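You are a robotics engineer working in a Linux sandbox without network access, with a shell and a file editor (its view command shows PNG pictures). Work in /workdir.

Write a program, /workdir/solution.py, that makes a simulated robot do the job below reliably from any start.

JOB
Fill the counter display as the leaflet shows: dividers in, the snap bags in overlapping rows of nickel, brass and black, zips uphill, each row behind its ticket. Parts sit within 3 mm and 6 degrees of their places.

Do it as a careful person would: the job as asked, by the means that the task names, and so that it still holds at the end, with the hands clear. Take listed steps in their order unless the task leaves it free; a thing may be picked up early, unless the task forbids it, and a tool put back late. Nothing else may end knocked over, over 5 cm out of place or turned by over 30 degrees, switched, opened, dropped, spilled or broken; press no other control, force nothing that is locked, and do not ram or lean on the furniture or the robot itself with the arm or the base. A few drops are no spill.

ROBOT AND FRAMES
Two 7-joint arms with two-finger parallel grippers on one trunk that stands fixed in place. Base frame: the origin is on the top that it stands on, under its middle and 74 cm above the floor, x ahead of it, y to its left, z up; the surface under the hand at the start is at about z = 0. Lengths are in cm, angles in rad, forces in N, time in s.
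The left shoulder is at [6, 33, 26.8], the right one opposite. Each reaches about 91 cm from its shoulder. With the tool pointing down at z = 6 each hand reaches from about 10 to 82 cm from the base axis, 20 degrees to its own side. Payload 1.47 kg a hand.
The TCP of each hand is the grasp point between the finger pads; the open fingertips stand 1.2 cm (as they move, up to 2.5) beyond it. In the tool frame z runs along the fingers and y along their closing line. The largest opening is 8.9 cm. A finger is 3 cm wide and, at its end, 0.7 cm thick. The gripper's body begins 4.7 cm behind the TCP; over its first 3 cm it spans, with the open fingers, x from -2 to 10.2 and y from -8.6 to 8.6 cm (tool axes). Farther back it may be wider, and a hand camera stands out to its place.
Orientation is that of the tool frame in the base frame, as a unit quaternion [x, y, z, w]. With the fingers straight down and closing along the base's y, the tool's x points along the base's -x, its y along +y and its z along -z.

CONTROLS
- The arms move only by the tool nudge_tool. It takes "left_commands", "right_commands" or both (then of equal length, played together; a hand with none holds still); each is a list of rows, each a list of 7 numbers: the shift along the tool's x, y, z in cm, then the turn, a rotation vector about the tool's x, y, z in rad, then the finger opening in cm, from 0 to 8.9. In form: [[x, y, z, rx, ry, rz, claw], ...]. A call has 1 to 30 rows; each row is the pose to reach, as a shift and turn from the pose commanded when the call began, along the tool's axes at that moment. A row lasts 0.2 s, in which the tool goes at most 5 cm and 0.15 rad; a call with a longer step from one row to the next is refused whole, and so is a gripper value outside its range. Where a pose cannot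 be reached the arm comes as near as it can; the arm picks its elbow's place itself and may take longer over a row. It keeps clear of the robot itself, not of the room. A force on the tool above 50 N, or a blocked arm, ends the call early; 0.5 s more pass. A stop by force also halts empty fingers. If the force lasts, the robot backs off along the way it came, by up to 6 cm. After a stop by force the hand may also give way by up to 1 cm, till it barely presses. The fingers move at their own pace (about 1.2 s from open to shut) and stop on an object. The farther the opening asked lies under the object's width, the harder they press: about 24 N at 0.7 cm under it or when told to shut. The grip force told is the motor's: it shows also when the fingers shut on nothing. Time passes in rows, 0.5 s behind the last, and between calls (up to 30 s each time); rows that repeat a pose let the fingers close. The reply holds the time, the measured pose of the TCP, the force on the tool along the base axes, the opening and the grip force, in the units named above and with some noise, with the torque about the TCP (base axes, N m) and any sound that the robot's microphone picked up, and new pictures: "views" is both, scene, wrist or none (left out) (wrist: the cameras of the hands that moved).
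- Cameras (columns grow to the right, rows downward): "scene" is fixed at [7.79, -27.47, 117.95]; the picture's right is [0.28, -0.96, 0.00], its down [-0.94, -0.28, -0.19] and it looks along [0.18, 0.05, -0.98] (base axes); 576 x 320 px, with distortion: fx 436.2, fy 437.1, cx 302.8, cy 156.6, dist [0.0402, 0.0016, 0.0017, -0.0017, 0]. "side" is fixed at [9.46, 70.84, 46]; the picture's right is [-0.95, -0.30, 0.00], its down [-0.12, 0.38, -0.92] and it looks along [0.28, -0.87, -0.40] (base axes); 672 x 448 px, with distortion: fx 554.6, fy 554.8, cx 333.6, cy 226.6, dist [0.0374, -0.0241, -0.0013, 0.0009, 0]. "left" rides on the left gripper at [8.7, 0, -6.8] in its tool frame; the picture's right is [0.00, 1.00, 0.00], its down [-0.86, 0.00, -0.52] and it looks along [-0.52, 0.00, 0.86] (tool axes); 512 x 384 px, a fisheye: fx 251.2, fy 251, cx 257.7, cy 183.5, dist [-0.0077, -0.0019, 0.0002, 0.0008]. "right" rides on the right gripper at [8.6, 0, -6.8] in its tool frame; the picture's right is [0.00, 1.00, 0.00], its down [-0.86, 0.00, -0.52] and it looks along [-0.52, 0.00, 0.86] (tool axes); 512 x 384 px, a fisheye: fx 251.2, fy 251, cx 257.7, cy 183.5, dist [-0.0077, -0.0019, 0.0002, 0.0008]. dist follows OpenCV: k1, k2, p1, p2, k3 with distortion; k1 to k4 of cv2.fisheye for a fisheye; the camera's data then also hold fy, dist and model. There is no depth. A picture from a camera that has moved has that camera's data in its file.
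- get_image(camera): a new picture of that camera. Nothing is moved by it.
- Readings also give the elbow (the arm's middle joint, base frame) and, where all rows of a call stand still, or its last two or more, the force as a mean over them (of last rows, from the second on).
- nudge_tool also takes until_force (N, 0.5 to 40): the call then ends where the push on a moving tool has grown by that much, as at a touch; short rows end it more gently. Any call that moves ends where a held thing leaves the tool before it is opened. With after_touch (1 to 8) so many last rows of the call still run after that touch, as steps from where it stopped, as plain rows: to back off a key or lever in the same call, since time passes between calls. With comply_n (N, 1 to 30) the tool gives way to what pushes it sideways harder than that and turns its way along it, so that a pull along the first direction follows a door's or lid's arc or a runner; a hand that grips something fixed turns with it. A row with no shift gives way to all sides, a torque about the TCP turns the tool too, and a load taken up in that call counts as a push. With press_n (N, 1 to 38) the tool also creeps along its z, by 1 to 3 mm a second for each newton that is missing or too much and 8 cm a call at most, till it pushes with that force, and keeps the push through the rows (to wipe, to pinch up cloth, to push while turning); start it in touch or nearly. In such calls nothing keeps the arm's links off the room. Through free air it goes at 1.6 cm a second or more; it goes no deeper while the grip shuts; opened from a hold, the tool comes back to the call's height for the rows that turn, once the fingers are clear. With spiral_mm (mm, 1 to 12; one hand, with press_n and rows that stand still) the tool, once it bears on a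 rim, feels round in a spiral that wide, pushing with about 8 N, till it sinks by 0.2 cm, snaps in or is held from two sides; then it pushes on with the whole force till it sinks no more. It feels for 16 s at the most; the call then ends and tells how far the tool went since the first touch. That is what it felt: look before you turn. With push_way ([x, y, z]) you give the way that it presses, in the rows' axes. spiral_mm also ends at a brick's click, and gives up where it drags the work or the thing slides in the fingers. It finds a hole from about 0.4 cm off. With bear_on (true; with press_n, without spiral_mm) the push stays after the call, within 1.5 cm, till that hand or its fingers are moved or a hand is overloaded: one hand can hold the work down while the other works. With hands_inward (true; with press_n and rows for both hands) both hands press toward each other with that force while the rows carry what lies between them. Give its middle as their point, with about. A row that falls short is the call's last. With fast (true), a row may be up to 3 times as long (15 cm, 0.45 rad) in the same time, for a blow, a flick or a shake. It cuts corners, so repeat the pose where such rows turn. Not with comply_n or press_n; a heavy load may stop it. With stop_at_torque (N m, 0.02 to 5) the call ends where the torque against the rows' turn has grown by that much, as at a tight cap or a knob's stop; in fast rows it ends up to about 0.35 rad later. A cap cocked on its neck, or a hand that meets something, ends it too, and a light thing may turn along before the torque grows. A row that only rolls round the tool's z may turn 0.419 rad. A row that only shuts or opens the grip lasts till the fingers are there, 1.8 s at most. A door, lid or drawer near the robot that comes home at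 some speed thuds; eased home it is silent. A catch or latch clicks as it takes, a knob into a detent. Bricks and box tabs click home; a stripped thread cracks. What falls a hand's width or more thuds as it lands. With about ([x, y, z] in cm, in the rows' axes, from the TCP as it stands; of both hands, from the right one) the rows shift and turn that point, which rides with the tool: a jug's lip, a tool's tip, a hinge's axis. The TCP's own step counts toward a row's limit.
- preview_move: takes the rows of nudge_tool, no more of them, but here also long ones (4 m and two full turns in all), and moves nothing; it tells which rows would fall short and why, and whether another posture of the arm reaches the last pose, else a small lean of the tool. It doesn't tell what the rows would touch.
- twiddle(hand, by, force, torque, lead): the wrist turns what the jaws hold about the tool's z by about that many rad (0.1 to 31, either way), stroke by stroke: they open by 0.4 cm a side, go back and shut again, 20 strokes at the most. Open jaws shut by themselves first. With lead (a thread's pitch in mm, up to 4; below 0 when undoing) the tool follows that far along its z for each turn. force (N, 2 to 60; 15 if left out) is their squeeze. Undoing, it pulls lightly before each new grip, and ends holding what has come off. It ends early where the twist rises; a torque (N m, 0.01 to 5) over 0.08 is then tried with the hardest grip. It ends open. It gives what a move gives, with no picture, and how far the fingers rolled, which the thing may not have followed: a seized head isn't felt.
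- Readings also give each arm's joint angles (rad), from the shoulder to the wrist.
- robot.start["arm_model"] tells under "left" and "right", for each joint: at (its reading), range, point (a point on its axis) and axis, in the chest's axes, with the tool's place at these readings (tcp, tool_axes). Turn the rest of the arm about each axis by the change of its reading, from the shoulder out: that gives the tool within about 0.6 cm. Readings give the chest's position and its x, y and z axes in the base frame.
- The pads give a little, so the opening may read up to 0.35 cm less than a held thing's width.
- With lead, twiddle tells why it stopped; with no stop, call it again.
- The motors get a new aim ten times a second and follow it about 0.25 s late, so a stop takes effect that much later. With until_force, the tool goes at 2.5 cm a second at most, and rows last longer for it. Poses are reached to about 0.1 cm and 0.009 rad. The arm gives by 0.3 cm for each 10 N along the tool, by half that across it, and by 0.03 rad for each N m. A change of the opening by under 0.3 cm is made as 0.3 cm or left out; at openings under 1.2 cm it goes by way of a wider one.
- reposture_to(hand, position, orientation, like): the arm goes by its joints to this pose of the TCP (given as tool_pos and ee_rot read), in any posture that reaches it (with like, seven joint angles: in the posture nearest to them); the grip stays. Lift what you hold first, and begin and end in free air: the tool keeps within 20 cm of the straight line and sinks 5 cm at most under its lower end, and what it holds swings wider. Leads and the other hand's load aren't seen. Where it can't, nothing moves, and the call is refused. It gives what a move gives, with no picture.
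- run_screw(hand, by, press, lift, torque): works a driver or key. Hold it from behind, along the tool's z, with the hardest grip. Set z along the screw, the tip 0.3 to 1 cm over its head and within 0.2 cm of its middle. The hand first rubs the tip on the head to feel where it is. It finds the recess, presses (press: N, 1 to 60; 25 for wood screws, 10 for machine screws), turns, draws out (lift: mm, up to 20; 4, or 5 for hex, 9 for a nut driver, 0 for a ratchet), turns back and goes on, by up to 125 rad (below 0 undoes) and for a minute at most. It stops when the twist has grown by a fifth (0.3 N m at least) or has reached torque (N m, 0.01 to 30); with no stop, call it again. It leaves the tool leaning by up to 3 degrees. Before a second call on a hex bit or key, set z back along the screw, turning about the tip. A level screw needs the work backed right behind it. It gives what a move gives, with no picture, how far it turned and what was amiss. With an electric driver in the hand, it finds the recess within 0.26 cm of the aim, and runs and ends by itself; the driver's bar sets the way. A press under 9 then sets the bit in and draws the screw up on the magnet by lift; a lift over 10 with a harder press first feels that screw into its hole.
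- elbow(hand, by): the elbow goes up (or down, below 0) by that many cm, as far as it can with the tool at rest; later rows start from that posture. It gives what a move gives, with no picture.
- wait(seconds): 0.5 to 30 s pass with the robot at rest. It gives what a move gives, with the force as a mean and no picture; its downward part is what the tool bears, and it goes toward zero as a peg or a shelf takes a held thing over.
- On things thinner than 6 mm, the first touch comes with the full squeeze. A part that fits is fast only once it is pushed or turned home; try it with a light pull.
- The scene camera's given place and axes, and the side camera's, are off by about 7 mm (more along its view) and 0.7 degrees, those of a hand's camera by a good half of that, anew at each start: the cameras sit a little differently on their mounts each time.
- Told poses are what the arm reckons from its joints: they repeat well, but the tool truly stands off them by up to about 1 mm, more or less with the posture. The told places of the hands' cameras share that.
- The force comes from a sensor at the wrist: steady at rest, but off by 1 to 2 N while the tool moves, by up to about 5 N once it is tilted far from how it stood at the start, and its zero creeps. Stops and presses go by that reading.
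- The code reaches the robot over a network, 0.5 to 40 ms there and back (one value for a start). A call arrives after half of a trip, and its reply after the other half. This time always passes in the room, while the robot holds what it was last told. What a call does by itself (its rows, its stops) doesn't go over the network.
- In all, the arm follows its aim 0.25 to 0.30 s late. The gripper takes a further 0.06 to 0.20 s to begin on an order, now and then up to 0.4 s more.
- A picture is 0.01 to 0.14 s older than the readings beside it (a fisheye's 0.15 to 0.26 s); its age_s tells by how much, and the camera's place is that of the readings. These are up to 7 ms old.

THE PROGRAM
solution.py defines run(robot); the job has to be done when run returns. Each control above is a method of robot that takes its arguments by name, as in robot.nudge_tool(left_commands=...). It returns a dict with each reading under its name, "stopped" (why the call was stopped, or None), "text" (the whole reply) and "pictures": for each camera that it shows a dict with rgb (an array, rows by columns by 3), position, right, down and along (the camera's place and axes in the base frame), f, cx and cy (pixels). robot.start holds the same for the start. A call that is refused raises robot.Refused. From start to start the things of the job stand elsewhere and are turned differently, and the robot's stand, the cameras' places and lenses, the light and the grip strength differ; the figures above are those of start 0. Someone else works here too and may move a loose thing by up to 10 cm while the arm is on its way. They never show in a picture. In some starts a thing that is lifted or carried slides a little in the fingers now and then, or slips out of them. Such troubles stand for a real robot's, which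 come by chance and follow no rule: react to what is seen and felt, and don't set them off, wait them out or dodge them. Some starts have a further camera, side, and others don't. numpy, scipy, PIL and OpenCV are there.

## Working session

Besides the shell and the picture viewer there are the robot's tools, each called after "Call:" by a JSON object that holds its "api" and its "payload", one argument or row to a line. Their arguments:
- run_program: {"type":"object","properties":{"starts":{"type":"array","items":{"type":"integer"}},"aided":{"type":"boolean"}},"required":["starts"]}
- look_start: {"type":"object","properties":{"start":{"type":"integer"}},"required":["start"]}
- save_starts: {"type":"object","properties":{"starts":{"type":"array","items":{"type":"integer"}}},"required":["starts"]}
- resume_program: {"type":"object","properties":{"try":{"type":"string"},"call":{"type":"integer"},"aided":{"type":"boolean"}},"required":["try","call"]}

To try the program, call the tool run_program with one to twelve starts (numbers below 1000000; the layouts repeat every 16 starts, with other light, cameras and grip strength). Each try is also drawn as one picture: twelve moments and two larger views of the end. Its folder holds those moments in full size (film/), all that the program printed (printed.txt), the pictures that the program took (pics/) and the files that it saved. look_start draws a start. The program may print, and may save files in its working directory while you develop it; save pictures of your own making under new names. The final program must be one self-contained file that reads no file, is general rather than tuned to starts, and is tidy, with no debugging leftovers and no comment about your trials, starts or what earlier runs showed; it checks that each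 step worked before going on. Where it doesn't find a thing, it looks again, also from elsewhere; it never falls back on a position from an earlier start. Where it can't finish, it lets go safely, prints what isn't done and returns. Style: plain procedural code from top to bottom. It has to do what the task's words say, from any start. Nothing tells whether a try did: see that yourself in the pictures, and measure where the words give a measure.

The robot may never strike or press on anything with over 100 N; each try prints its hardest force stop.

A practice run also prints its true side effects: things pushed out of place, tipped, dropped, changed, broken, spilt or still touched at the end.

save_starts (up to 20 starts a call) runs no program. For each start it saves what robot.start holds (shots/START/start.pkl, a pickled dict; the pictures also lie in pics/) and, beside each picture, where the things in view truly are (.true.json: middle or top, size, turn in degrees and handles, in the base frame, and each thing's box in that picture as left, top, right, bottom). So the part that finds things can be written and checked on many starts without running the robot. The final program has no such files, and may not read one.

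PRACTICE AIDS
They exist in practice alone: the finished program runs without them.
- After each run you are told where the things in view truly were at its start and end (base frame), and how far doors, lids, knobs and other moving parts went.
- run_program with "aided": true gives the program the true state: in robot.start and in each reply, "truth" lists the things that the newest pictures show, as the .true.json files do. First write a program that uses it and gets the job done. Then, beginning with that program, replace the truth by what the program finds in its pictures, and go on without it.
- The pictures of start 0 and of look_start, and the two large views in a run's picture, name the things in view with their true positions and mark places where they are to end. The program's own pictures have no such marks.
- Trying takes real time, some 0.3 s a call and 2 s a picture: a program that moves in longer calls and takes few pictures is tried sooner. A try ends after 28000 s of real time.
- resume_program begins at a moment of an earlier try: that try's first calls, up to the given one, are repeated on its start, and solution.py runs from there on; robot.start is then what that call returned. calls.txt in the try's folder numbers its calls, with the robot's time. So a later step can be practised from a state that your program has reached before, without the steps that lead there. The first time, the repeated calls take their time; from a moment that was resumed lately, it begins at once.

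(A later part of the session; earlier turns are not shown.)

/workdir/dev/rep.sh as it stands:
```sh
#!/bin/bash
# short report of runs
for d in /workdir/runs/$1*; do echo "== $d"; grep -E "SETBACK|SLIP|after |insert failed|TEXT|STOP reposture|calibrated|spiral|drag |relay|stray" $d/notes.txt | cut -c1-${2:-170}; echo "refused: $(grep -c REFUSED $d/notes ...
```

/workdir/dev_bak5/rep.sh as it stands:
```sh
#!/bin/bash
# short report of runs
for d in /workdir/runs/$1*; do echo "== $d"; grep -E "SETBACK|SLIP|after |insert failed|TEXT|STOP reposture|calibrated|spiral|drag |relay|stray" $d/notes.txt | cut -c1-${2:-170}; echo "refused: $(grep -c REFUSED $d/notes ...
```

Call:
{"api": "run_program", "payload": {
  "starts": [48,49,50,67,53,55,56,58,60,61,62,54],
  "aided": true
}}

```text
start 48: the program ran to its end; ended at 555 s after 441 calls; force stops 0; side effects: none; picture: runs/028_start48/film.png
truly, at the start (base frame, cm): counter display middle [28.5, -19.9, 2.3], turned -80.0 degrees; nickel snap bag middle [22.3, 0.0, 0.9], turned -80.0 degrees; nickel snap bag middle [38.5, 9.4, 0.9], turned -94.0 degrees; nickel snap bag middle [15.8, -56.4, 0.9], turned -79.0 degrees; brass snap bag middle [24.5, 18.8, 0.9], turned -117.0 degrees; brass snap bag middle [37.9, 0.6, 0.9], turned -91.0 degrees; brass snap bag middle [25.9, -40.8, 0.9], turned 90.0 degrees; black snap bag middle [20.9, 9.1, 0.9], turned -74.0 degrees; black snap bag middle [44.1, 18.7, 0.9], turned -73.0 degrees; black snap bag middle [19.7, -47.9, 0.9], turned -93.0 degrees; row divider middle [49.6, -46.9, 2.7], turned -22.0 degrees; row divider middle [53.0, -48.3, 2.7], turned -22.0 degrees; nickel ticket middle [35.4, -55.9, 2.2], turned -98.0 degrees; brass ticket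 middle [37.6, -40.5, 2.2], turned -98.0 degrees; black ticket middle [36.5, -48.2, 2.2], turned -98.0 degrees; counter display leaflet middle [58.6, -11.0, 13.3], turned -98.0 degrees
truly, at the end (base frame, cm): counter display middle [28.6, -19.9, 2.3], turned -80.0 degrees; nickel snap bag middle [27.8, -11.6, 3.2], turned -80.0 degrees; nickel snap bag middle [22.1, -12.7, 3.2], turned -80.0 degrees; nickel snap bag middle [33.5, -10.6, 3.2], turned -80.0 degrees; brass snap bag middle [23.6, -20.7, 3.2], turned -80.0 degrees; brass snap bag middle [35.0, -18.7, 3.2], turned -80.0 degrees; brass snap bag middle [29.3, -19.8, 3.2], turned -80.0 degrees; black snap bag middle [36.5, -26.8, 3.2], turned -80.0 degrees; black snap bag middle [30.8, -27.8, 3.2], turned -80.0 degrees; black snap bag middle [25.1, -28.8, 3.2], turned -80.0 degrees; row divider middle [28.7, -15.7, 2.9], turned 100.0 degrees; row divider middle [30.2, -23.8, 2.9], turned 100.0 degrees; nickel ticket middle [16.7, -13.7, 2.4], turned -80.0 degrees; brass ticket middle [18.2, -21.7, 2.4], turned -80.0 degrees; black ticket middle [19.7, -29.8, 2.4], turned -80.0 degrees; white snap cap middle [27.8, -72.6, 0.9], turned -90.0 degrees
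real 845 s, 70 pictures, 14 done

start 49: the program ran to its end; ended at 560 s after 442 calls; force stops 0; side effects: none; picture: runs/028_start49/film.png
truly, at the start (base frame, cm): counter display middle [35.8, -19.7, 2.3], turned 19.0 degrees; nickel snap bag middle [19.0, 0.8, 0.9], turned -96.0 degrees; nickel snap bag middle [37.6, 8.6, 0.9], turned -88.0 degrees; nickel snap bag middle [18.9, -56.4, 0.9], turned -98.0 degrees; brass snap bag middle [16.8, 17.5, 0.9], turned -92.0 degrees; brass snap bag middle [40.4, 0.0, 0.9], turned -85.0 degrees; brass snap bag middle [22.0, -40.8, 0.9], turned -88.0 degrees; black snap bag middle [21.9, 10.2, 0.9], turned -87.0 degrees; black snap bag middle [36.7, 17.9, 0.9], turned -17.0 degrees; black snap bag middle [21.9, -47.7, 0.9], turned -91.0 degrees; row divider middle [45.9, -50.6, 2.7], turned -3.0 degrees; row divider middle [49.5, -50.8, 2.7], turned -3.0 degrees; nickel ticket middle [34.8, -56.0, 2.2], turned -84.0 degrees; brass ticket middle [33.0, -40.5, 2.2], turned -84.0 degrees; black ticket middle [33.9, -48.3, 2.2], turned -84.0 degrees; white snap cap middle [27.8, -72.6, 0.9], turned -90.0 degrees
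truly, at the end (base frame, cm): counter display middle [35.8, -19.7, 2.3], turned 19.0 degrees; nickel snap bag middle [26.0, -16.2, 3.2], turned 19.0 degrees; nickel snap bag middle [27.9, -21.7, 3.2], turned 19.0 degrees; nickel snap bag middle [29.7, -27.2, 3.2], turned 19.0 degrees; brass snap bag middle [37.6, -24.4, 3.2], turned 19.0 degrees; brass snap bag middle [33.7, -13.5, 3.2], turned 19.0 degrees; brass snap bag middle [35.6, -19.0, 3.2], turned 19.0 degrees; black snap bag middle [41.3, -10.8, 3.2], turned 19.0 degrees; black snap bag middle [43.3, -16.3, 3.2], turned 19.0 degrees; black snap bag middle [45.3, -21.7, 3.2], turned 19.0 degrees; row divider middle [31.6, -20.1, 2.9], turned 19.0 degrees; row divider middle [39.4, -17.5, 2.9], turned 19.0 degrees; nickel ticket middle [31.6, -32.3, 2.4], turned 19.0 degrees; brass ticket middle [39.3, -29.6, 2.4], turned 19.0 degrees; black ticket middle [47.1, -26.8, 2.4], turned 20.0 degrees; cloth fence middle [14.5, 83.0, 0.5], turned -90.0 degrees
real 854 s, 72 pictures, 14 done

start 50: the program ran to its end; ended at 565 s after 422 calls; force stops 0; side effects: none; picture: runs/028_start50/film.png
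truly, at the start (base frame, cm): counter display middle [35.9, -18.2, 2.3], turned -172.0 degrees; nickel snap bag middle [14.7, -9.3, 0.9], turned -113.0 degrees; nickel snap bag middle [47.1, 6.9, 0.9], turned -98.0 degrees; nickel snap bag middle [19.9, -57.7, 0.9], turned -78.0 degrees; brass snap bag middle [17.5, 16.5, 0.9], turned -103.0 degrees; brass snap bag middle [34.3, -0.7, 0.9], turned -91.0 degrees; brass snap bag middle [21.2, -36.8, 0.9], turned -84.0 degrees; black snap bag middle [18.6, 4.6, 0.9], turned -75.0 degrees; black snap bag middle [37.9, 16.5, 0.9], turned -123.0 degrees; black snap bag middle [22.2, -46.1, 0.9], turned -125.0 degrees; row divider middle [46.1, -48.2, 2.7], turned 31.0 degrees; row divider middle [49.2, -46.4, 2.7], turned 31.0 degrees; nickel ticket middle [33.9, -53.0, 2.2], turned -86.0 degrees; brass ticket middle [33.0, -37.4, 2.2], turned -86.0 degrees; black ticket middle [33.4, -45.2, 2.2], turned -86.0 degrees; counter display leaflet middle [64.1, -12.3, 13.3], turned -88.0 degrees
truly, at the end (base frame, cm): counter display middle [35.9, -18.2, 2.3], turned -172.0 degrees; nickel snap bag middle [43.3, -12.0, 3.2], turned -172.0 degrees; nickel snap bag middle [45.0, -23.5, 3.2], turned -172.0 degrees; nickel snap bag middle [44.1, -17.8, 3.2], turned -172.0 degrees; brass snap bag middle [35.2, -13.2, 3.2], turned -172.0 degrees; brass snap bag middle [36.8, -24.7, 3.2], turned -172.0 degrees; brass snap bag middle [36.0, -19.0, 3.2], turned -172.0 degrees; black snap bag middle [28.7, -25.9, 3.2], turned -172.0 degrees; black snap bag middle [27.9, -20.2, 3.2], turned -172.0 degrees; black snap bag middle [26.9, -14.4, 3.2], turned -172.0 degrees; row divider middle [31.9, -19.7, 2.9], turned 8.0 degrees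; row divider middle [40.0, -18.5, 2.9], turned 8.0 degrees; nickel ticket middle [42.5, -6.6, 2.4], turned -171.0 degrees; brass ticket middle [34.4, -7.8, 2.4], turned -172.0 degrees; black ticket middle [26.3, -9.0, 2.4], turned -172.0 degrees; cloth fence middle [14.5, 83.0, 0.5], turned -90.0 degrees
real 873 s, 70 pictures, 14 done

start 67: the program ran to its end; ended at 727 s after 558 calls; force stops 0; side effects: none; picture: runs/028_start67/film.png
truly, at the start (base frame, cm): counter display middle [27.7, 55.5, 2.3], turned -99.0 degrees; nickel snap bag middle [19.0, 75.0, 0.9], turned -78.0 degrees; nickel snap bag middle [33.1, 82.4, 0.9], turned -85.0 degrees; nickel snap bag middle [5.1, 20.9, 0.9], turned 91.0 degrees; brass snap bag middle [11.8, 93.4, 0.9], turned -132.0 degrees; brass snap bag middle [34.1, 74.3, 0.9], turned -97.0 degrees; brass snap bag middle [19.8, 35.7, 0.9], turned -95.0 degrees; black snap bag middle [15.1, 83.0, 0.9], turned -94.0 degrees; black snap bag middle [41.9, 91.4, 0.9], turned 102.0 degrees; black snap bag middle [18.0, 26.2, 0.9], turned -106.0 degrees; row divider middle [35.4, 25.5, 2.7], turned 7.0 degrees; row divider middle [39.0, 26.0, 2.7], turned 7.0 degrees; nickel ticket middle [28.5, 19.2, 2.2], turned -90.0 degrees; brass ticket middle [28.5, 34.8, 2.2], turned -90.0 degrees; black ticket middle [28.5, 27.0, 2.2], turned -90.0 degrees; blue snap cap middle [33.2, 7.6, 0.9], turned -90.0 degrees
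truly, at the end (base frame, cm): counter display middle [27.9, 55.6, 2.3], turned -99.0 degrees; nickel snap bag middle [29.9, 63.7, 3.2], turned -99.0 degrees; nickel snap bag middle [35.6, 62.7, 3.2], turned -99.0 degrees; nickel snap bag middle [24.2, 64.6, 3.2], turned -99.0 degrees; brass snap bag middle [34.3, 54.6, 3.2], turned -99.0 degrees; brass snap bag middle [28.6, 55.5, 3.2], turned -99.0 degrees; brass snap bag middle [22.9, 56.5, 3.2], turned -99.0 degrees; black snap bag middle [27.3, 47.4, 3.2], turned -99.0 degrees; black snap bag middle [33.0, 46.6, 3.2], turned -99.0 degrees; black snap bag middle [21.5, 48.2, 3.2], turned -99.0 degrees; row divider middle [28.1, 51.4, 2.9], turned 81.0 degrees; row divider middle [29.4, 59.5, 2.9], turned 81.0 degrees; nickel ticket middle [18.8, 65.4, 2.4], turned -99.0 degrees; brass ticket middle [17.5, 57.3, 2.4], turned -99.0 degrees; black ticket middle [16.2, 49.3, 2.4], turned -99.0 degrees
real 1096 s, 75 pictures, 14 done

start 53: the program ran to its end; ended at 559 s after 434 calls; force stops 0; side effects: none; picture: runs/028_start53/film.png
truly, at the start (base frame, cm): counter display middle [33.0, -19.9, 2.3], turned -89.0 degrees; nickel snap bag middle [16.9, -6.1, 0.9], turned 177.0 degrees; nickel snap bag middle [37.6, 9.1, 0.9], turned -104.0 degrees; nickel snap bag middle [17.0, -60.4, 0.9], turned 118.0 degrees; brass snap bag middle [10.6, 12.6, 0.9], turned -116.0 degrees; brass snap bag middle [36.9, -2.5, 0.9], turned -81.0 degrees; brass snap bag middle [20.4, -40.4, 0.9], turned -96.0 degrees; black snap bag middle [25.3, 11.5, 0.9], turned -88.0 degrees; black snap bag middle [24.8, 19.2, 0.9], turned -88.0 degrees; black snap bag middle [18.1, -50.8, 0.9],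 turned -73.0 degrees; row divider middle [40.1, -45.4, 2.7], turned 2.0 degrees; row divider middle [43.7, -45.3, 2.7], turned 2.0 degrees; nickel ticket middle [32.5, -57.6, 2.2], turned -93.0 degrees; brass ticket middle [33.2, -42.1, 2.2], turned -93.0 degrees; black ticket middle [32.8, -49.8, 2.2], turned -93.0 degrees; white snap cap middle [27.8, -72.6, 0.9], turned -90.0 degrees
truly, at the end (base frame, cm): counter display middle [33.0, -19.9, 2.3], turned -89.0 degrees; nickel snap bag middle [33.6, -11.6, 3.2], turned -89.0 degrees; nickel snap bag middle [27.8, -11.7, 3.2], turned -89.0 degrees; nickel snap bag middle [39.4, -11.5, 3.2], turned -89.0 degrees; brass snap bag middle [27.9, -19.9, 3.2], turned -89.0 degrees; brass snap bag middle [39.5, -19.8, 3.2], turned -89.0 degrees; brass snap bag middle [33.7, -19.9, 3.2], turned -89.0 degrees; black snap bag middle [33.8, -28.1, 3.2], turned -89.0 degrees; black snap bag middle [28.0, -28.1, 3.2], turned -89.0 degrees; black snap bag middle [39.6, -28.0, 3.2], turned -89.0 degrees; row divider middle [33.9, -24.0, 2.9], turned 91.0 degrees; row divider middle [33.8, -15.8, 2.9], turned 91.0 degrees; nickel ticket middle [22.4, -11.8, 2.4], turned -89.0 degrees; brass ticket middle [22.5, -20.0, 2.4], turned -89.0 degrees; black ticket middle [22.6, -28.2, 2.4], turned -89.0 degrees; cloth fence middle [14.5, 83.0, 0.5], turned -90.0 degrees
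real 854 s, 72 pictures, 14 done

start 55: the program ran to its end; ended at 261 s after 211 calls; force stops 0; side effects: none; picture: runs/028_start55/film.png
truly, at the start (base frame, cm): counter display middle [31.5, -18.4, 2.3], turned -83.0 degrees; nickel snap bag middle [20.8, 0.6, 0.9], turned -92.0 degrees; nickel snap bag middle [38.6, 7.9, 0.9], turned -91.0 degrees; nickel snap bag middle [12.9, -48.0, 0.9], turned -82.0 degrees; brass snap bag middle [13.8, 17.1, 0.9], turned -112.0 degrees; brass snap bag middle [31.6, 0.6, 0.9], turned -97.0 degrees; brass snap bag middle [19.6, -39.0, 0.9], turned 96.0 degrees; black snap bag middle [19.6, 7.8, 0.9], turned -91.0 degrees; black snap bag middle [35.1, 15.1, 0.9], turned -92.0 degrees; black snap bag middle [23.8, -50.0, 0.9], turned -87.0 degrees; row divider middle [39.0, -48.0, 2.7], turned 0.0 degrees; row divider middle [42.6, -48.0, 2.7], turned 0.0 degrees; nickel ticket middle [33.5, -55.8, 2.2], turned -90.0 degrees; brass ticket middle [33.5, -40.2, 2.2], turned -90.0 degrees; black ticket middle [33.5, -48.0, 2.2], turned -90.0 degrees; counter display leaflet middle [57.1, -22.3, 13.3], turned -86.0 degrees
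truly, at the end (base frame, cm): counter display middle [31.5, -18.4, 2.3], turned -84.0 degrees; nickel snap bag middle [20.8, 0.6, 0.9], turned -92.0 degrees; nickel snap bag middle [38.6, 7.9, 0.9], turned -91.0 degrees; nickel snap bag middle [12.9, -48.0, 0.9], turned -82.0 degrees; brass snap bag middle [13.8, 17.1, 0.9], turned -112.0 degrees; brass snap bag middle [31.6, 0.6, 0.9], turned -97.0 degrees; brass snap bag middle [19.6, -39.0, 0.9], turned 96.0 degrees; black snap bag middle [19.6, 7.8, 0.9], turned -91.0 degrees; black snap bag middle [35.1, 15.1, 0.9], turned -92.0 degrees; black snap bag middle [23.8, -50.0, 0.9], turned -87.0 degrees; row divider middle [36.7, -48.2, 1.3], turned -180.0 degrees; row divider middle [32.0, -14.2, 2.9], turned 97.0 degrees; nickel ticket middle [33.5, -55.8, 2.2], turned -90.0 degrees; brass ticket middle [33.5, -40.2, 2.2], turned -90.0 degrees; black ticket middle [31.6, -22.5, 2.4], turned 7.0 degrees; ticket rest middle [33.5, -48.0, 0.8], turned -90.0 degrees
Not finished: no divider can be found and reached
real 391 s, 49 pictures, 1 done

start 56: the program ran to its end; ended at 542 s after 432 calls; force stops 0; side effects: none; picture: runs/028_start56/film.png
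truly, at the start (base frame, cm): counter display middle [36.7, -20.9, 2.3], turned -91.0 degrees; nickel snap bag middle [18.3, -1.3, 0.9], turned -85.0 degrees; nickel snap bag middle [40.8, 8.6, 0.9], turned -74.0 degrees; nickel snap bag middle [18.6, -57.1, 0.9], turned -85.0 degrees; brass snap bag middle [14.1, 18.1, 0.9], turned -65.0 degrees; brass snap bag middle [37.5, -2.7, 0.9], turned -85.0 degrees; brass snap bag middle [17.8, -30.7, 0.9], turned -91.0 degrees; black snap bag middle [25.5, 10.3, 0.9], turned -96.0 degrees; black snap bag middle [43.3, 19.3, 0.9], turned -114.0 degrees; black snap bag middle [24.4, -48.3, 0.9], turned -117.0 degrees; row divider middle [43.3, -49.6, 2.7], turned -23.0 degrees; row divider middle [46.7, -51.0, 2.7], turned -23.0 degrees; nickel ticket middle [33.5, -55.8, 2.2], turned -90.0 degrees; brass ticket middle [33.5, -40.2, 2.2], turned -90.0 degrees; black ticket middle [33.5, -48.0, 2.2], turned -90.0 degrees; ticket rest middle [33.5, -48.0, 0.8], turned -90.0 degrees
truly, at the end (base frame, cm): counter display middle [36.7, -20.9, 2.3], turned -91.0 degrees; nickel snap bag middle [37.6, -12.6, 3.2], turned -91.0 degrees; nickel snap bag middle [43.5, -12.8, 3.2], turned -91.0 degrees; nickel snap bag middle [31.8, -12.5, 3.2], turned -91.0 degrees; brass snap bag middle [31.7, -20.8, 3.2], turned -91.0 degrees; brass snap bag middle [43.3, -21.0, 3.2], turned -91.0 degrees; brass snap bag middle [37.5, -21.1, 3.2], turned -91.0 degrees; black snap bag middle [37.3, -29.1, 3.2], turned -91.0 degrees; black snap bag middle [31.5, -28.9, 3.2], turned -91.0 degrees; black snap bag middle [43.1, -29.2, 3.2], turned -91.0 degrees; row divider middle [37.5, -25.0, 2.9], turned 89.0 degrees; row divider middle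 [37.7, -16.8, 2.9], turned 89.0 degrees; nickel ticket middle [26.4, -12.5, 2.4], turned -91.0 degrees; brass ticket middle [26.2, -20.7, 2.4], turned -91.0 degrees; black ticket middle [26.1, -28.9, 2.4], turned -91.0 degrees; white snap cap middle [27.8, -72.6, 0.9], turned -90.0 degrees
real 833 s, 70 pictures, 14 done

start 58: the program ran to its end; ended at 601 s after 454 calls; force stops 0; side effects: none; picture: runs/028_start58/film.png
truly, at the start (base frame, cm): counter display middle [26.9, -20.4, 2.3], turned -96.0 degrees; nickel snap bag middle [22.5, -2.1, 0.9], turned 91.0 degrees; nickel snap bag middle [37.2, 8.6, 0.9], turned -94.0 degrees; nickel snap bag middle [21.1, -57.6, 0.9], turned -81.0 degrees; brass snap bag middle [22.9, 19.7, 0.9], turned -74.0 degrees; brass snap bag middle [33.7, -1.9, 0.9], turned -89.0 degrees; brass snap bag middle [19.4, -39.9, 0.9], turned -73.0 degrees; black snap bag middle [14.2, 7.4, 0.9], turned 121.0 degrees; black snap bag middle [48.8, 14.6, 0.9], turned -83.0 degrees; black snap bag middle [20.4, -50.1, 0.9], turned 89.0 degrees; row divider middle [41.3, -48.4, 2.7], turned -7.0 degrees; row divider middle [44.8, -48.8, 2.7], turned -7.0 degrees; nickel ticket middle [32.8, -55.4, 2.2], turned -94.0 degrees; brass ticket middle [33.9, -39.9, 2.2], turned -94.0 degrees; black ticket middle [33.4, -47.7, 2.2], turned -94.0 degrees; white snap cap middle [27.8, -72.6, 0.9], turned -90.0 degrees
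truly, at the end (base frame, cm): counter display middle [26.9, -20.4, 2.3], turned -96.0 degrees; nickel snap bag middle [34.3, -12.9, 3.2], turned -96.0 degrees; nickel snap bag middle [28.6, -12.3, 3.2], turned -96.0 degrees; nickel snap bag middle [22.8, -11.7, 3.2], turned -96.0 degrees; brass snap bag middle [27.7, -20.4, 3.2], turned -96.0 degrees; brass snap bag middle [33.4, -21.2, 3.2], turned -96.0 degrees; brass snap bag middle [21.9, -19.9, 3.2], turned -96.0 degrees; black snap bag middle [26.7, -28.7, 3.2], turned -96.0 degrees; black snap bag middle [21.0, -28.1, 3.2], turned -96.0 degrees; black snap bag middle [32.5, -29.3, 3.2], turned -96.0 degrees; row divider middle [28.3, -16.4, 2.9], turned 84.0 degrees; row divider middle [27.3, -24.6, 2.9], turned 84.0 degrees; nickel ticket middle [17.4, -11.0, 2.4], turned -96.0 degrees; brass ticket middle [16.5, -19.2, 2.4], turned -97.0 degrees; black ticket middle [15.6, -27.3, 2.4], turned -96.0 degrees; white snap cap middle [27.8, -72.6, 0.9], turned -90.0 degrees
real 906 s, 77 pictures, 14 done

start 60: the program ran to its end; ended at 650 s after 484 calls; force stops 0; side effects: none; picture: runs/028_start60/film.png
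truly, at the start (base frame, cm): counter display middle [39.0, -17.7, 2.3], turned 87.0 degrees; nickel snap bag middle [14.9, -10.9, 0.9], turned -65.0 degrees; nickel snap bag middle [35.8, 7.8, 0.9], turned -96.0 degrees; nickel snap bag middle [16.4, -59.0, 0.9], turned -111.0 degrees; brass snap bag middle [22.8, 18.9, 0.9], turned -68.0 degrees; brass snap bag middle [31.9, -0.1, 0.9], turned -84.0 degrees; brass snap bag middle [19.0, -31.6, 0.9], turned 68.0 degrees; black snap bag middle [17.5, 4.2, 0.9], turned -73.0 degrees; black snap bag middle [41.5, 16.9, 0.9], turned -64.0 degrees; black snap bag middle [23.6, -44.9, 0.9], turned -97.0 degrees; row divider middle [41.6, -49.3, 2.7], turned -6.0 degrees; row divider middle [45.2, -49.7, 2.7], turned -6.0 degrees; nickel ticket middle [33.5, -55.8, 2.2], turned -90.0 degrees; brass ticket middle [33.5, -40.2, 2.2], turned -90.0 degrees; black ticket middle [33.5, -48.0, 2.2], turned -90.0 degrees; white snap cap middle [27.8, -72.6, 0.9], turned -90.0 degrees
truly, at the end (base frame, cm): counter display middle [38.8, -17.8, 2.3], turned 87.0 degrees; nickel snap bag middle [37.6, -26.0, 3.2], turned 87.0 degrees; nickel snap bag middle [43.4, -26.3, 3.2], turned 87.0 degrees; nickel snap bag middle [31.8, -25.7, 3.2], turned 87.0 degrees; brass snap bag middle [32.3, -17.5, 3.2], turned 87.0 degrees; brass snap bag middle [38.1, -17.8, 3.2], turned 87.0 degrees; brass snap bag middle [43.8, -18.1, 3.2], turned 87.0 degrees; black snap bag middle [32.7, -9.3, 3.2], turned 87.0 degrees; black snap bag middle [44.3, -9.9, 3.2], turned 87.0 degrees; black snap bag middle [38.5, -9.5, 3.2], turned 87.0 degrees; row divider middle [37.6, -21.8, 2.9], turned 87.0 degrees; row divider middle [38.2, -13.6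, 2.9], turned 87.0 degrees; nickel ticket middle [48.8, -26.6, 2.4], turned 87.0 degrees; brass ticket middle [49.3, -18.4, 2.4], turned 87.0 degrees; black ticket middle [49.7, -10.2, 2.4], turned 87.0 degrees; cloth fence middle [14.5, 83.0, 0.5], turned -90.0 degrees
real 970 s, 78 pictures, 14 done

start 61: the program ran to its end; ended at 650 s after 528 calls; force stops 0; side effects: none; picture: runs/028_start61/film.png
truly, at the start (base frame, cm): counter display middle [26.7, -21.3, 2.3], turned -95.0 degrees; nickel snap bag middle [22.8, -1.0, 0.9], turned -108.0 degrees; nickel snap bag middle [44.9, 9.7, 0.9], turned -84.0 degrees; nickel snap bag middle [13.3, -57.6, 0.9], turned -110.0 degrees; brass snap bag middle [23.8, 17.5, 0.9], turned -121.0 degrees; brass snap bag middle [34.4, 2.2, 0.9], turned 173.0 degrees; brass snap bag middle [20.5, -39.5, 0.9], turned -82.0 degrees; black snap bag middle [11.0, 5.5, 0.9], turned -76.0 degrees; black snap bag middle [40.2, 17.8, 0.9], turned -90.0 degrees; black snap bag middle [20.2, -47.6, 0.9], turned -86.0 degrees; row divider middle [40.7, -49.1, 2.7], turned -5.0 degrees; row divider middle [44.3, -49.4, 2.7], turned -5.0 degrees; nickel ticket middle [33.5, -55.8, 2.2], turned -90.0 degrees; brass ticket middle [33.5, -40.2, 2.2], turned -90.0 degrees; black ticket middle [33.5, -48.0, 2.2], turned -90.0 degrees; ticket rest middle [33.5, -48.0, 0.8], turned -90.0 degrees
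truly, at the end (base frame, cm): counter display middle [26.8, -21.3, 2.3], turned -95.0 degrees; nickel snap bag middle [34.0, -13.6, 3.2], turned -95.0 degrees; nickel snap bag middle [22.4, -12.6, 3.2], turned -95.0 degrees; nickel snap bag middle [28.2, -13.2, 3.2], turned -95.0 degrees; brass snap bag middle [21.7, -20.9, 3.2], turned -95.0 degrees; brass snap bag middle [33.3, -21.8, 3.2], turned -95.0 degrees; brass snap bag middle [27.5, -21.4, 3.2], turned -95.0 degrees; black snap bag middle [32.6, -30.1, 3.2], turned -95.0 degrees; black snap bag middle [26.9, -29.5, 3.2], turned -95.0 degrees; black snap bag middle [21.1, -29.2, 3.2], turned -95.0 degrees; row divider middle [27.3, -25.5, 2.9], turned 85.0 degrees; row divider middle [28.0, -17.3, 2.9], turned 85.0 degrees; nickel ticket middle [17.0, -12.3, 2.4], turned -95.0 degrees; brass ticket middle [16.3, -20.4, 2.4], turned -95.0 degrees; black ticket middle [21.5, -25.5, 3.7], turned -160.0 degrees; white snap cap middle [27.8, -72.6, 0.9], turned -90.0 degrees
real 991 s, 79 pictures, 14 done

start 62: the program ran to its end; ended at 606 s after 483 calls; force stops 0; side effects: none; picture: runs/028_start62/film.png
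truly, at the start (base frame, cm): counter display middle [29.9, -20.6, 2.3], turned -86.0 degrees; nickel snap bag middle [25.5, -0.7, 0.9], turned -37.0 degrees; nickel snap bag middle [36.8, 7.9, 0.9], turned -82.0 degrees; nickel snap bag middle [24.1, -58.1, 0.9], turned -108.0 degrees; brass snap bag middle [12.2, 5.5, 0.9], turned -70.0 degrees; brass snap bag middle [36.9, -2.2, 0.9], turned -81.0 degrees; brass snap bag middle [24.4, -40.1, 0.9], turned -84.0 degrees; black snap bag middle [24.8, 11.8, 0.9], turned -90.0 degrees; black snap bag middle [45.0, 19.4, 0.9], turned -87.0 degrees; black snap bag middle [22.7, -49.0, 0.9], turned -99.0 degrees; row divider middle [41.4, -50.1, 2.7], turned -2.0 degrees; row divider middle [45.0, -50.2, 2.7], turned -2.0 degrees; nickel ticket middle [33.6, -55.6, 2.2], turned -95.0 degrees; brass ticket middle [34.9, -40.1, 2.2], turned -95.0 degrees; black ticket middle [34.3, -47.9, 2.2], turned -95.0 degrees; counter display leaflet middle [62.9, -18.2, 13.3], turned -80.0 degrees
truly, at the end (base frame, cm): counter display middle [29.9, -20.6, 2.3], turned -86.0 degrees; nickel snap bag middle [35.8, -11.8, 3.2], turned -86.0 degrees; nickel snap bag middle [30.0, -12.3, 3.2], turned -86.0 degrees; nickel snap bag middle [24.3, -12.8, 3.2], turned -86.0 degrees; brass snap bag middle [30.7, -20.5, 3.2], turned -86.0 degrees; brass snap bag middle [36.5, -20.1, 3.2], turned -86.0 degrees; brass snap bag middle [24.9, -21.0, 3.2], turned -86.0 degrees; black snap bag middle [37.1, -28.3, 3.2], turned -86.0 degrees; black snap bag middle [25.5, -29.1, 3.2], turned -86.0 degrees; black snap bag middle [31.3, -28.7, 3.2], turned -86.0 degrees; row divider middle [31.1, -24.6, 2.9], turned 94.0 degrees; row divider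 middle [30.6, -16.4, 2.9], turned 94.0 degrees; nickel ticket middle [18.9, -13.2, 2.4], turned -86.0 degrees; brass ticket middle [19.5, -21.3, 2.4], turned -86.0 degrees; black ticket middle [20.1, -29.6, 2.4], turned -86.0 degrees; white snap cap middle [27.8, -72.6, 0.9], turned -90.0 degrees
real 912 s, 79 pictures, 14 done

start 54: the program ran to its end; ended at 668 s after 493 calls; force stops 0; side effects: none; picture: runs/028_start54/film.png
truly, at the start (base frame, cm): counter display middle [32.9, -18.0, 2.3], turned -89.0 degrees; nickel snap bag middle [12.1, -11.5, 0.9], turned -72.0 degrees; nickel snap bag middle [48.7, 1.6, 0.9], turned -103.0 degrees; nickel snap bag middle [16.7, -58.6, 0.9], turned -109.0 degrees; brass snap bag middle [12.7, 14.5, 0.9], turned 160.0 degrees; brass snap bag middle [36.4, 4.3, 0.9], turned -95.0 degrees; brass snap bag middle [17.5, -37.6, 0.9], turned 161.0 degrees; black snap bag middle [13.3, 3.2, 0.9], turned -85.0 degrees; black snap bag middle [28.0, 19.9, 0.9], turned -95.0 degrees; black snap bag middle [17.0, -48.2, 0.9], turned -105.0 degrees; row divider middle [42.6, -48.2, 2.7], turned -12.0 degrees; row divider middle [46.1, -48.9, 2.7], turned -12.0 degrees; nickel ticket middle [32.4, -56.8, 2.2], turned -90.0 degrees; brass ticket middle [32.5, -41.2, 2.2], turned -90.0 degrees; black ticket middle [32.4, -49.0, 2.2], turned -90.0 degrees; white snap cap middle [27.8, -72.6, 0.9], turned -90.0 degrees
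truly, at the end (base frame, cm): counter display middle [32.8, -18.3, 2.3], turned -88.0 degrees; nickel snap bag middle [33.3, -10.0, 3.2], turned -88.0 degrees; nickel snap bag middle [39.1, -9.9, 3.2], turned -88.0 degrees; nickel snap bag middle [27.5, -10.1, 3.2], turned -88.0 degrees; brass snap bag middle [27.8, -18.4, 3.2], turned -88.0 degrees; brass snap bag middle [39.4, -18.1, 3.2], turned -88.0 degrees; brass snap bag middle [33.6, -18.3, 3.2], turned -88.0 degrees; black snap bag middle [39.6, -26.3, 3.2], turned -88.0 degrees; black snap bag middle [33.8, -26.5, 3.2], turned -88.0 degrees; black snap bag middle [28.0, -26.6, 3.2], turned -88.0 degrees; row divider middle [33.8, -22.4, 2.9], turned 91.0 degrees; row divider middle [33.6, -14.2, 2.9], turned 91.0 degrees; nickel ticket middle [22.1, -10.4, 2.4], turned -88.0 degrees; brass ticket middle [22.3, -18.6, 2.4], turned -88.0 degrees; black ticket middle [22.5, -26.7, 2.4], turned -89.0 degrees; cloth fence middle [14.5, 83.0, 0.5], turned -90.0 degrees
real 1008 s, 88 pictures, 14 done
```

```bash
cd /workdir; dev/rep.sh 028 150; ls runs/028_start55; tail -5 runs/028_start55/printed.txt | cut -c1-300
```

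```text
== /workdir/runs/028_start48
[6|34] calibrated right 4 [-0.10 -0.23 -0.16  0.00  0.01  0.00] [ 28.56 -19.87   0.00] -79.8360352987821
[62|486]   spiral [ 0.11  0.05 -1.12] 5.100000000000023
refused: 16
== /workdir/runs/028_start49
[6|32] calibrated right 4 [-0.14 -0.08 -0.90 -0.00  0.01  0.00] [ 35.86 -19.54   0.00] 19.247257359042532
[64|498]   spiral [-0.07 -0.07 -1.04] 3.599999999999966
[70|539]   spiral [ 0.01 -0.10 -1.07] 6.100000000000023
refused: 11
== /workdir/runs/028_start50
[6|33] calibrated right 4 [-0.04 -0.16 -0.20 -0.00  0.01  0.00] [ 35.92 -18.22   0.00] -171.54427417876744
[62|493]   spiral [-0.07 -0.24 -1.09] 6.100000000000023
[68|543]   spiral [-0.11 -0.15 -1.09] 6.600000000000023
refused: 7
== /workdir/runs/028_start53
[6|38] calibrated right 4 [-0.01 -0.23 -0.98 -0.00 -0.00 -0.00] [ 32.98 -19.90   0.00] -89.60116489131822
[58|446]   spiral [ 0.02 -0.06 -1.05] 4.100000000000023
[70|540]   spiral [-0.08 -0.02 -1.01] 2.800000000000068
refused: 8
== /workdir/runs/028_start54
[6|36] calibrated right 4 [-0.23 -0.18 -0.61 -0.01  0.00  0.00] [ 32.93 -18.04   0.00] -89.61889652784839
[33|261]   drag [ 6.01 -2.49  0.00] [-0.02  0.04 -0.19] [-1.2, 0.6, 5.6]
[58|472]   spiral [ 0.09 -0.07 -1.08] 3.7999999999999545
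[86|634]   spiral [-0.27 -0.45 -1.00] 17.700000000000045
refused: 7
== /workdir/runs/028_start55
[6|36] calibrated right 4 [-0.09 -0.34  0.05 -0.00  0.00  0.00] [ 31.53 -18.37   0.00] -83.3881439678127
[13|96] SETBACK the divider slipped out of the fingers
[13|96] SLIP divider tool [ 38.97 -47.40  13.30] lifts 2
[13|96]    after scene [('row divider', [36.7, -48.2, 1.3], -180.0, 108), ('row divider', [32.0, -14.2, 2.9], 97.0, 0), ('divider rest', [40.8, -48.0,
[13|96]    after right [('row divider', [36.7, -48.2, 1.3], -180.0, 108), ('row divider', [32.0, -14.2, 2.9], 97.0, 0), ('divider rest', [40.8, -48.0,
[16|107] SETBACK the divider is no longer where it was
[20|140] SETBACK the divider has slipped over
[20|140] SLIP divider tool [ 32.17 -22.44   9.64] lifts 3
[20|140]    after scene [('row divider', [36.7, -48.2, 1.3], -180.0, 108), ('row divider', [32.0, -14.2, 2.9], 97.0, 0)]
[20|140]    after right [('row divider', [36.7, -48.2, 1.3], -180.0, 108), ('row divider', [32.0, -14.2, 2.9], 97.0, 0)]
[29|186] SETBACK the fingers missed the divider
[33|206] SETBACK the fingers missed the divider
refused: 0
== /workdir/runs/028_start56
[6|36] calibrated right 4 [-0.08  0.24 -0.39 -0.01  0.00  0.00] [ 36.78 -20.86   0.00] -90.90066495026443
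[56|437]   spiral [ 0.04 -0.03 -1.05] 3.6000000000000227
[68|526]   spiral [-0.04  0.00 -1.02] 2.7000000000000455
refused: 11
== /workdir/runs/028_start58
[6|37] calibrated right 4 [ 0.08  0.11 -0.63  0.00 -0.00 -0.00] [ 26.91 -20.38   0.00] -96.0480511089206
[18|136] SETBACK the fingers missed the nickel bag
[55|421]   relay to [36.13  8.62  0.00]
[69|533]   spiral [-0.16 -0.04 -1.11] 5.0
[75|581]   spiral [-0.08 -0.02 -1.03] 3.1000000000000227
refused: 4
== /workdir/runs/028_start60
[6|30] calibrated right 4 [ 0.55  0.23  0.30 -0.00 -0.00 -0.00] [ 38.92 -17.63   0.00] 86.71362897488912
[34|258] SETBACK the fingers missed the brass bag
[48|368] SETBACK the right hand can't get there
[49|393]   drag [2.49 6.01 0.00] [ 0.11  0.01 -0.18] [0.2, -0.9, 5.9]
[50|409] SETBACK the right hand can't get there
[51|431]   drag [0.00 6.50 0.00] [ 0.02 -0.06 -0.19] [-0.1, -2.0, 5.9]
[76|626]   spiral [ 0.02 -0.08 -1.04] 8.800000000000068
refused: 11
== /workdir/runs/028_start61
[6|36] calibrated right 4 [-0.24  0.11 -0.20 -0.00 -0.00  0.00] [ 26.71 -21.31   0.00] -94.57359133845307
[56|486]   spiral [ 0.04 -0.06 -1.05] 4.0
[62|530]   insert failed (0, 0)
[63|533]   insert failed (0.2, 0)
[64|537]   insert failed (-0.2, 0)
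[64|537] SETBACK the black ticket won't go into its slot
[68|570]   insert failed (0, 0)
[69|574]   insert failed (0.2, 0)
[70|580]   spiral [ 0.12 -0.24 -1.10] 7.2000000000000455
refused: 34
== /workdir/runs/028_start62
[6|38] calibrated right 4 [ 0.02 -0.54 -0.08 -0.00  0.00  0.00] [ 30.00 -20.59   0.00] -85.53689363891425
[20|153] SETBACK the fingers missed the nickel bag
refused: 19
== /workdir/runs/028_start67
[6|33] calibrated left 4 [-0.05  0.51 -0.12 -0.00 -0.00 -0.00] [27.71 55.49  0.00] -99.49422949668555
[15|106]   insert failed (0, 0)
[42|351] TEXT left hand out of reach, approached as far as the arm can: row 8 (row 8: the arm would meet the robot's body; short by 0.4 cm and 0.0 rad
[42|354] TEXT left hand out of reach, approached as far as the arm can: row 1 (row 1: the arm would meet the robot's body; short by 0.4 cm and 0.0 rad
[42|355]   drag [-0.00 -6.50  0.00] [ 0.01 -0.01  4.59] [-0.1, -0.5, 0.3]
[42|355] TEXT left hand out of reach, approached as far as the arm can: row 7 (row 7: the arm would meet the robot's body; short by 0.4 cm and 0.0 rad
[42|357] TEXT left hand out of reach, approached as far as the arm can: row 1 (row 1: the arm would meet the robot's body; short by 0.7 cm and 0.0 rad
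[44|427]   drag [-0.00 -6.50  0.00] [ 0.09  0.09 -0.23] [0.7, -0.6, 3.1]
[53|539] SETBACK the left hand can't get there
[67|652]   spiral [-0.05  0.19 -1.03] 18.600000000000023
refused: 48
calls.txt
film
film.png
log.pkl
notes.txt
pics
printed.txt
solution.py
st.pkl
Not finished: no divider can be found and reached
real 391 s, 49 pictures, 1 done
```

```bash
cd /workdir; grep -v REFUSED runs/028_start55/notes.txt | cut -c1-170 | head -60; echo ......; grep -v REFUSED runs/028_start61/notes.txt | sed -n '/guesses black ticket/,$p' | cut -c1-190 | head -40
```

```text
[2|16] leaflet 0.91 [ 56.60 -21.69   0.00] -87.0
[6|36] calibrated right 4 [-0.09 -0.34  0.05 -0.00  0.00  0.00] [ 31.53 -18.37   0.00] -83.3881439678127
[6|36] guesses divider ['1.23 (43,-48)', '1.17 (39,-48)', '0.70 (42,-40)', '0.61 (42,-56)', '0.54 (39,-51)']
[7|41]   plate 1.00 24 [ 42.61 -48.01   0.08] err [-0.01 -0.01] 0.1
[7|41] divider at [ 42.61 -48.01   0.00] plan ('right', array([ 0.00,  0.00, -1.00]), array([-0.41, -0.09,  0.00,  2.45,  0.00,  0.78, -1.98]))
[8|48]   plate 1.00 24 [ 42.61 -47.94   0.04] err [ 0.06 -0.01] -0.0
[8|54]   gripped 0.29 18.7 [0.0, 0.1, 0.3]
[9|59]   held 1.00 20 [-0.00  0.00  0.00] [-0.00 -0.01  0.10] 0.29 TRUE [-0.05  0.03  0.03] tilt 0
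[9|59]   end []
[9|59]   display 0.97 [ 31.56 -18.44   0.04] -83.24
[10|61]   held 1.00 20 [ 0.00 -0.00  0.00] [ 0.00 -0.00  0.12] 0.29 TRUE [-0.01  0.04  0.05] tilt 0
[10|61]   end []
[10|61]   display 0.93 [ 31.58 -18.43   0.06] -83.24
[10|67]   lower short 0.17 [-0.6, -0.3, -0.4]
[10|73]   lower short 0.81 [-0.4, 0.0, 0.6]
[10|74]   lower short 0.81 [-0.3, -0.2, 0.8]
[10|74]   stands high by 0.01
[11|76]   display 1.00 [ 31.57 -18.37  -0.01] -83.41
[11|76]   misfit 1.00 [ 0.06 -0.02  0.01] [-0.09  0.03  0.07] TRUE [-4.11  0.98  2.90] yaw -180 tilt 0
[11|76] guesses divider ['1.18 (39,-48)', '0.54 (43,-35)', '0.51 (39,-51)', '0.50 (43,-60)', '0.50 (43,-64)']
[12|81]   plate 1.00 22 [ 39.02 -47.98   0.10] err [ 0.02 -0.02] 0.1
[12|81] divider at [ 39.02 -47.98   0.00] plan ('right', array([ 0.00,  0.00, -1.00]), array([-0.41, -0.21,  0.00,  2.58,  0.00,  0.77,  1.16]))
[13|88]   plate 1.00 24 [ 39.01 -48.07   0.05] err [-0.07 -0.01] 0.1
[13|94]   gripped 0.29 19.5 [-0.3, 0.2, -0.3]
[13|95] STOP nudge_tool stopped in row 3 (right hand): the held thing left the tool; the commanded pose is now the measured one
[13|96] SETBACK the divider slipped out of the fingers
[13|96] SLIP divider tool [ 38.97 -47.40  13.30] lifts 2
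[13|96]    after scene [('row divider', [36.7, -48.2, 1.3], -180.0, 108), ('row divider', [32.0, -14.2, 2.9], 97.0, 0), ('divider rest', [40.8, -48.0, 0.8], -90.0, 0)]
[13|96]    after right [('row divider', [36.7, -48.2, 1.3], -180.0, 108), ('row divider', [32.0, -14.2, 2.9], 97.0, 0), ('divider rest', [40.8, -48.0, 0.8], -90.0, 0)]
[14|100]   plate 0.83 15 [ 33.25 -49.33  -0.00] err [ 1.13 -3.45] 0.1
[15|103]   plate 0.95 20 [ 33.48 -49.21   0.07] err [ 1.01 -3.22] 0.0
[15|103] divider at [ 33.48 -49.21   0.00] plan ('right', array([ 0.00,  0.00, -1.00]), array([-0.51, -0.38,  0.00,  2.72,  0.00,  0.79,  1.06]))
[16|107]   plate 0.54 13 [ 33.51 -48.91  -0.00] err [ 0.71 -3.19] 0.1
[16|107] SETBACK the divider is no longer where it was
[17|110]   plate 0.86 12 [ 33.50 -49.25  -0.00] err [ 1.05 -3.20] 0.0
[17|110] divider at [ 33.50 -49.25   0.00] plan ('right', array([ 0.00,  0.00, -1.00]), array([-0.51, -0.37,  0.00,  2.72,  0.00,  0.79,  1.06]))
[18|115]   plate 0.54 13 [ 33.48 -48.93  -0.00] err [ 0.73 -3.22] 0.3
[18|121]   gripped 0.2 18.2 [0.0, -0.5, -0.2]
[19|126]   held 0.25 5 [-0.01  0.20  0.00] [-0.03 -0.00  0.18] 0.2 TRUE [ 0.03 -8.26 -7.54] tilt 0
[19|126]   end []
[19|126]   display 0.95 [ 31.50 -18.34   0.04] -83.35
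[20|128]   held 0.44 12 [ 0.84 -0.22 -1.19] [0.04 0.01 0.28] 0.2 TRUE [-0.15 -8.18 -5.37] tilt 0
[20|128]   end [0.04]
[20|128]   display 1.00 [ 31.52 -18.35   0.06] -83.4
[20|134]   lower short 0.06 [0.3, -0.3, 1.0]
[20|139]   stands high by -0.80
[20|140] SETBACK the divider has slipped over
[20|140] SLIP divider tool [ 32.17 -22.44   9.64] lifts 3
[20|140]    after scene [('row divider', [36.7, -48.2, 1.3], -180.0, 108), ('row divider', [32.0, -14.2, 2.9], 97.0, 0)]
[20|140]    after right [('row divider', [36.7, -48.2, 1.3], -180.0, 108), ('row divider', [32.0, -14.2, 2.9], 97.0, 0)]
[21|146]   plate 0.46 11 [ 33.23 -49.23   0.00] err [ 1.03 -3.47] 2.0
[21|146]   plate 0.28 5 [ 42.68 -48.72  -0.00] err [0.52 5.98] -32.5
[21|146]   plate 0.29 7 [ 47.30 -44.37   0.00] err [-3.83 10.60] -86.4
[22|149] sweep (0, 0) ['0.60 (14,-38)']
[23|153]   plate 0.17 4 [ 16.70 -36.65  -0.00] err [-11.55 -20.00] -65.2
[23|153]   plate 0.29 7 [ 16.13 -29.77   0.00] err [17.65 13.52] 59.1
[23|153]   plate 0.33 8 [ 18.24 -40.73  -0.00] err [ -7.47 -18.46] -24.4
[24|157] sweep (4, 28) ['0.52 (46,2)', '0.50 (31,-5)', '0.49 (28,7)', '0.45 (37,22)', '0.44 (41,2)']
[25|159]   plate 0.50 9 [32.17 -5.44 -0.00] err [-1.23 -8.68] 3.7
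[25|159]   plate 0.00 0 [35.32 -4.62  0.00] err [-4.46 -9.10] 0.5
......
[57|500] guesses black ticket []
[58|506]   plate 1.00 11 [ 33.69 -47.92  -0.00] err [-0.08  0.19] -0.5
[59|508]   plate 0.91 10 [ 33.60 -47.99  -0.02] err [-0.01  0.10] -1.9
[59|508] black ticket at [ 33.60 -47.99   0.00] plan ('right', array([ 0.64, -0.00, -0.76]), array([ 0.02, -0.36,  0.00,  2.82, -0.90,  0.96,  2.27]))
[60|514]   plate 1.00 5 [ 33.70 -47.99  -0.00] err [-0.01  0.20] 0.3
[60|520]   gripped 0.2 24.1 [-0.3, -0.8, 0.0]
[61|525]   held 0.80 4 [-0.03  0.14 -0.00] [-0.03 -0.00  0.24] 0.2 TRUE [-0.05  0.02  0.03] tilt 1
[61|525]   display 1.00 [ 26.88 -21.24   0.01] -94.78
[62|528]   held 1.00 5 [ 0.03  0.16 -0.00] [-0.03  0.00  0.01] 0.2 TRUE [-0.04  0.01  0.03] tilt 1
[62|528]   display 1.00 [ 26.87 -21.24   0.03] -94.82
[62|529]   lower short 2.10 [1.8, 1.0, -0.1]
[62|530]   lower short 2.06 [0.9, 1.4, 0.5]
[62|530]   insert failed (0, 0)
[63|531]   held 1.00 5 [ 0.02  0.16 -0.00] [-0.03  0.00 -0.12] 0.2 TRUE [0.04 0.03 0.04] tilt 1
[63|531]   display 1.00 [ 26.86 -21.24  -0.01] -94.78
[63|532]   lower short 2.18 [1.3, 3.5, -2.1]
[63|533]   lower short 2.20 [1.0, 3.2, -1.8]
[63|533]   insert failed (0.2, 0)
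[64|535]   held 1.00 5 [ 0.04  0.16 -0.00] [-0.03  0.00  0.01] 0.2 TRUE [0.00 0.09 0.03] tilt 1
[64|535]   display 1.00 [ 26.86 -21.25   0.03] -94.83
[64|536]   lower short 2.11 [1.9, 3.7, -1.7]
[64|537]   lower short 2.12 [1.2, 4.0, -1.6]
[64|537]   insert failed (-0.2, 0)
[64|537] SETBACK the black ticket won't go into its slot
[65|550]   plate 0.91 10 [ 33.58 -47.94  -0.02] err [-0.06 -0.03] -1.5
[65|550] black ticket at [ 33.58 -47.94   0.00] plan ('right', array([ 0.64, -0.00, -0.76]), array([ 0.03, -0.34,  0.00,  2.80, -0.88,  0.98,  2.28]))
[66|555]   plate 1.00 5 [ 33.79 -47.94  -0.00] err [-0.06  0.19] 0.4
[66|561]   gripped 0.2 24.3 [-0.1, -0.7, -0.1]
[67|566]   held 1.00 5 [ 0.03  0.16 -0.00] [-0.03  0.00 -0.06] 0.2 TRUE [-0.03  0.08  0.09] tilt 1
[67|566]   display 1.00 [ 26.89 -21.21   0.03] -94.75
[68|568]   held 1.00 5 [ 0.03  0.16 -0.00] [-0.03  0.00  0.02] 0.2 TRUE [0.00 0.06 0.08] tilt 1
[68|568]   display 1.00 [ 26.85 -21.23   0.07] -94.73
[68|569]   lower short 2.14 [1.8, 2.1, 0.0]
[68|570]   lower short 2.12 [0.6, 2.7, -0.6]
[68|570]   insert failed (0, 0)
[69|572]   held 1.00 5 [ 0.01  0.15 -0.00] [-0.03  0.00  0.12] 0.2 TRUE [0.02 0.05 0.10] tilt 1
[69|572]   display 1.00 [ 26.84 -21.22   0.03] -94.63
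[69|573]   lower short 2.23 [0.7, 3.0, -1.0]
[69|574]   lower short 2.19 [0.2, 1.9, -0.5]
[69|574]   insert failed (0.2, 0)
```

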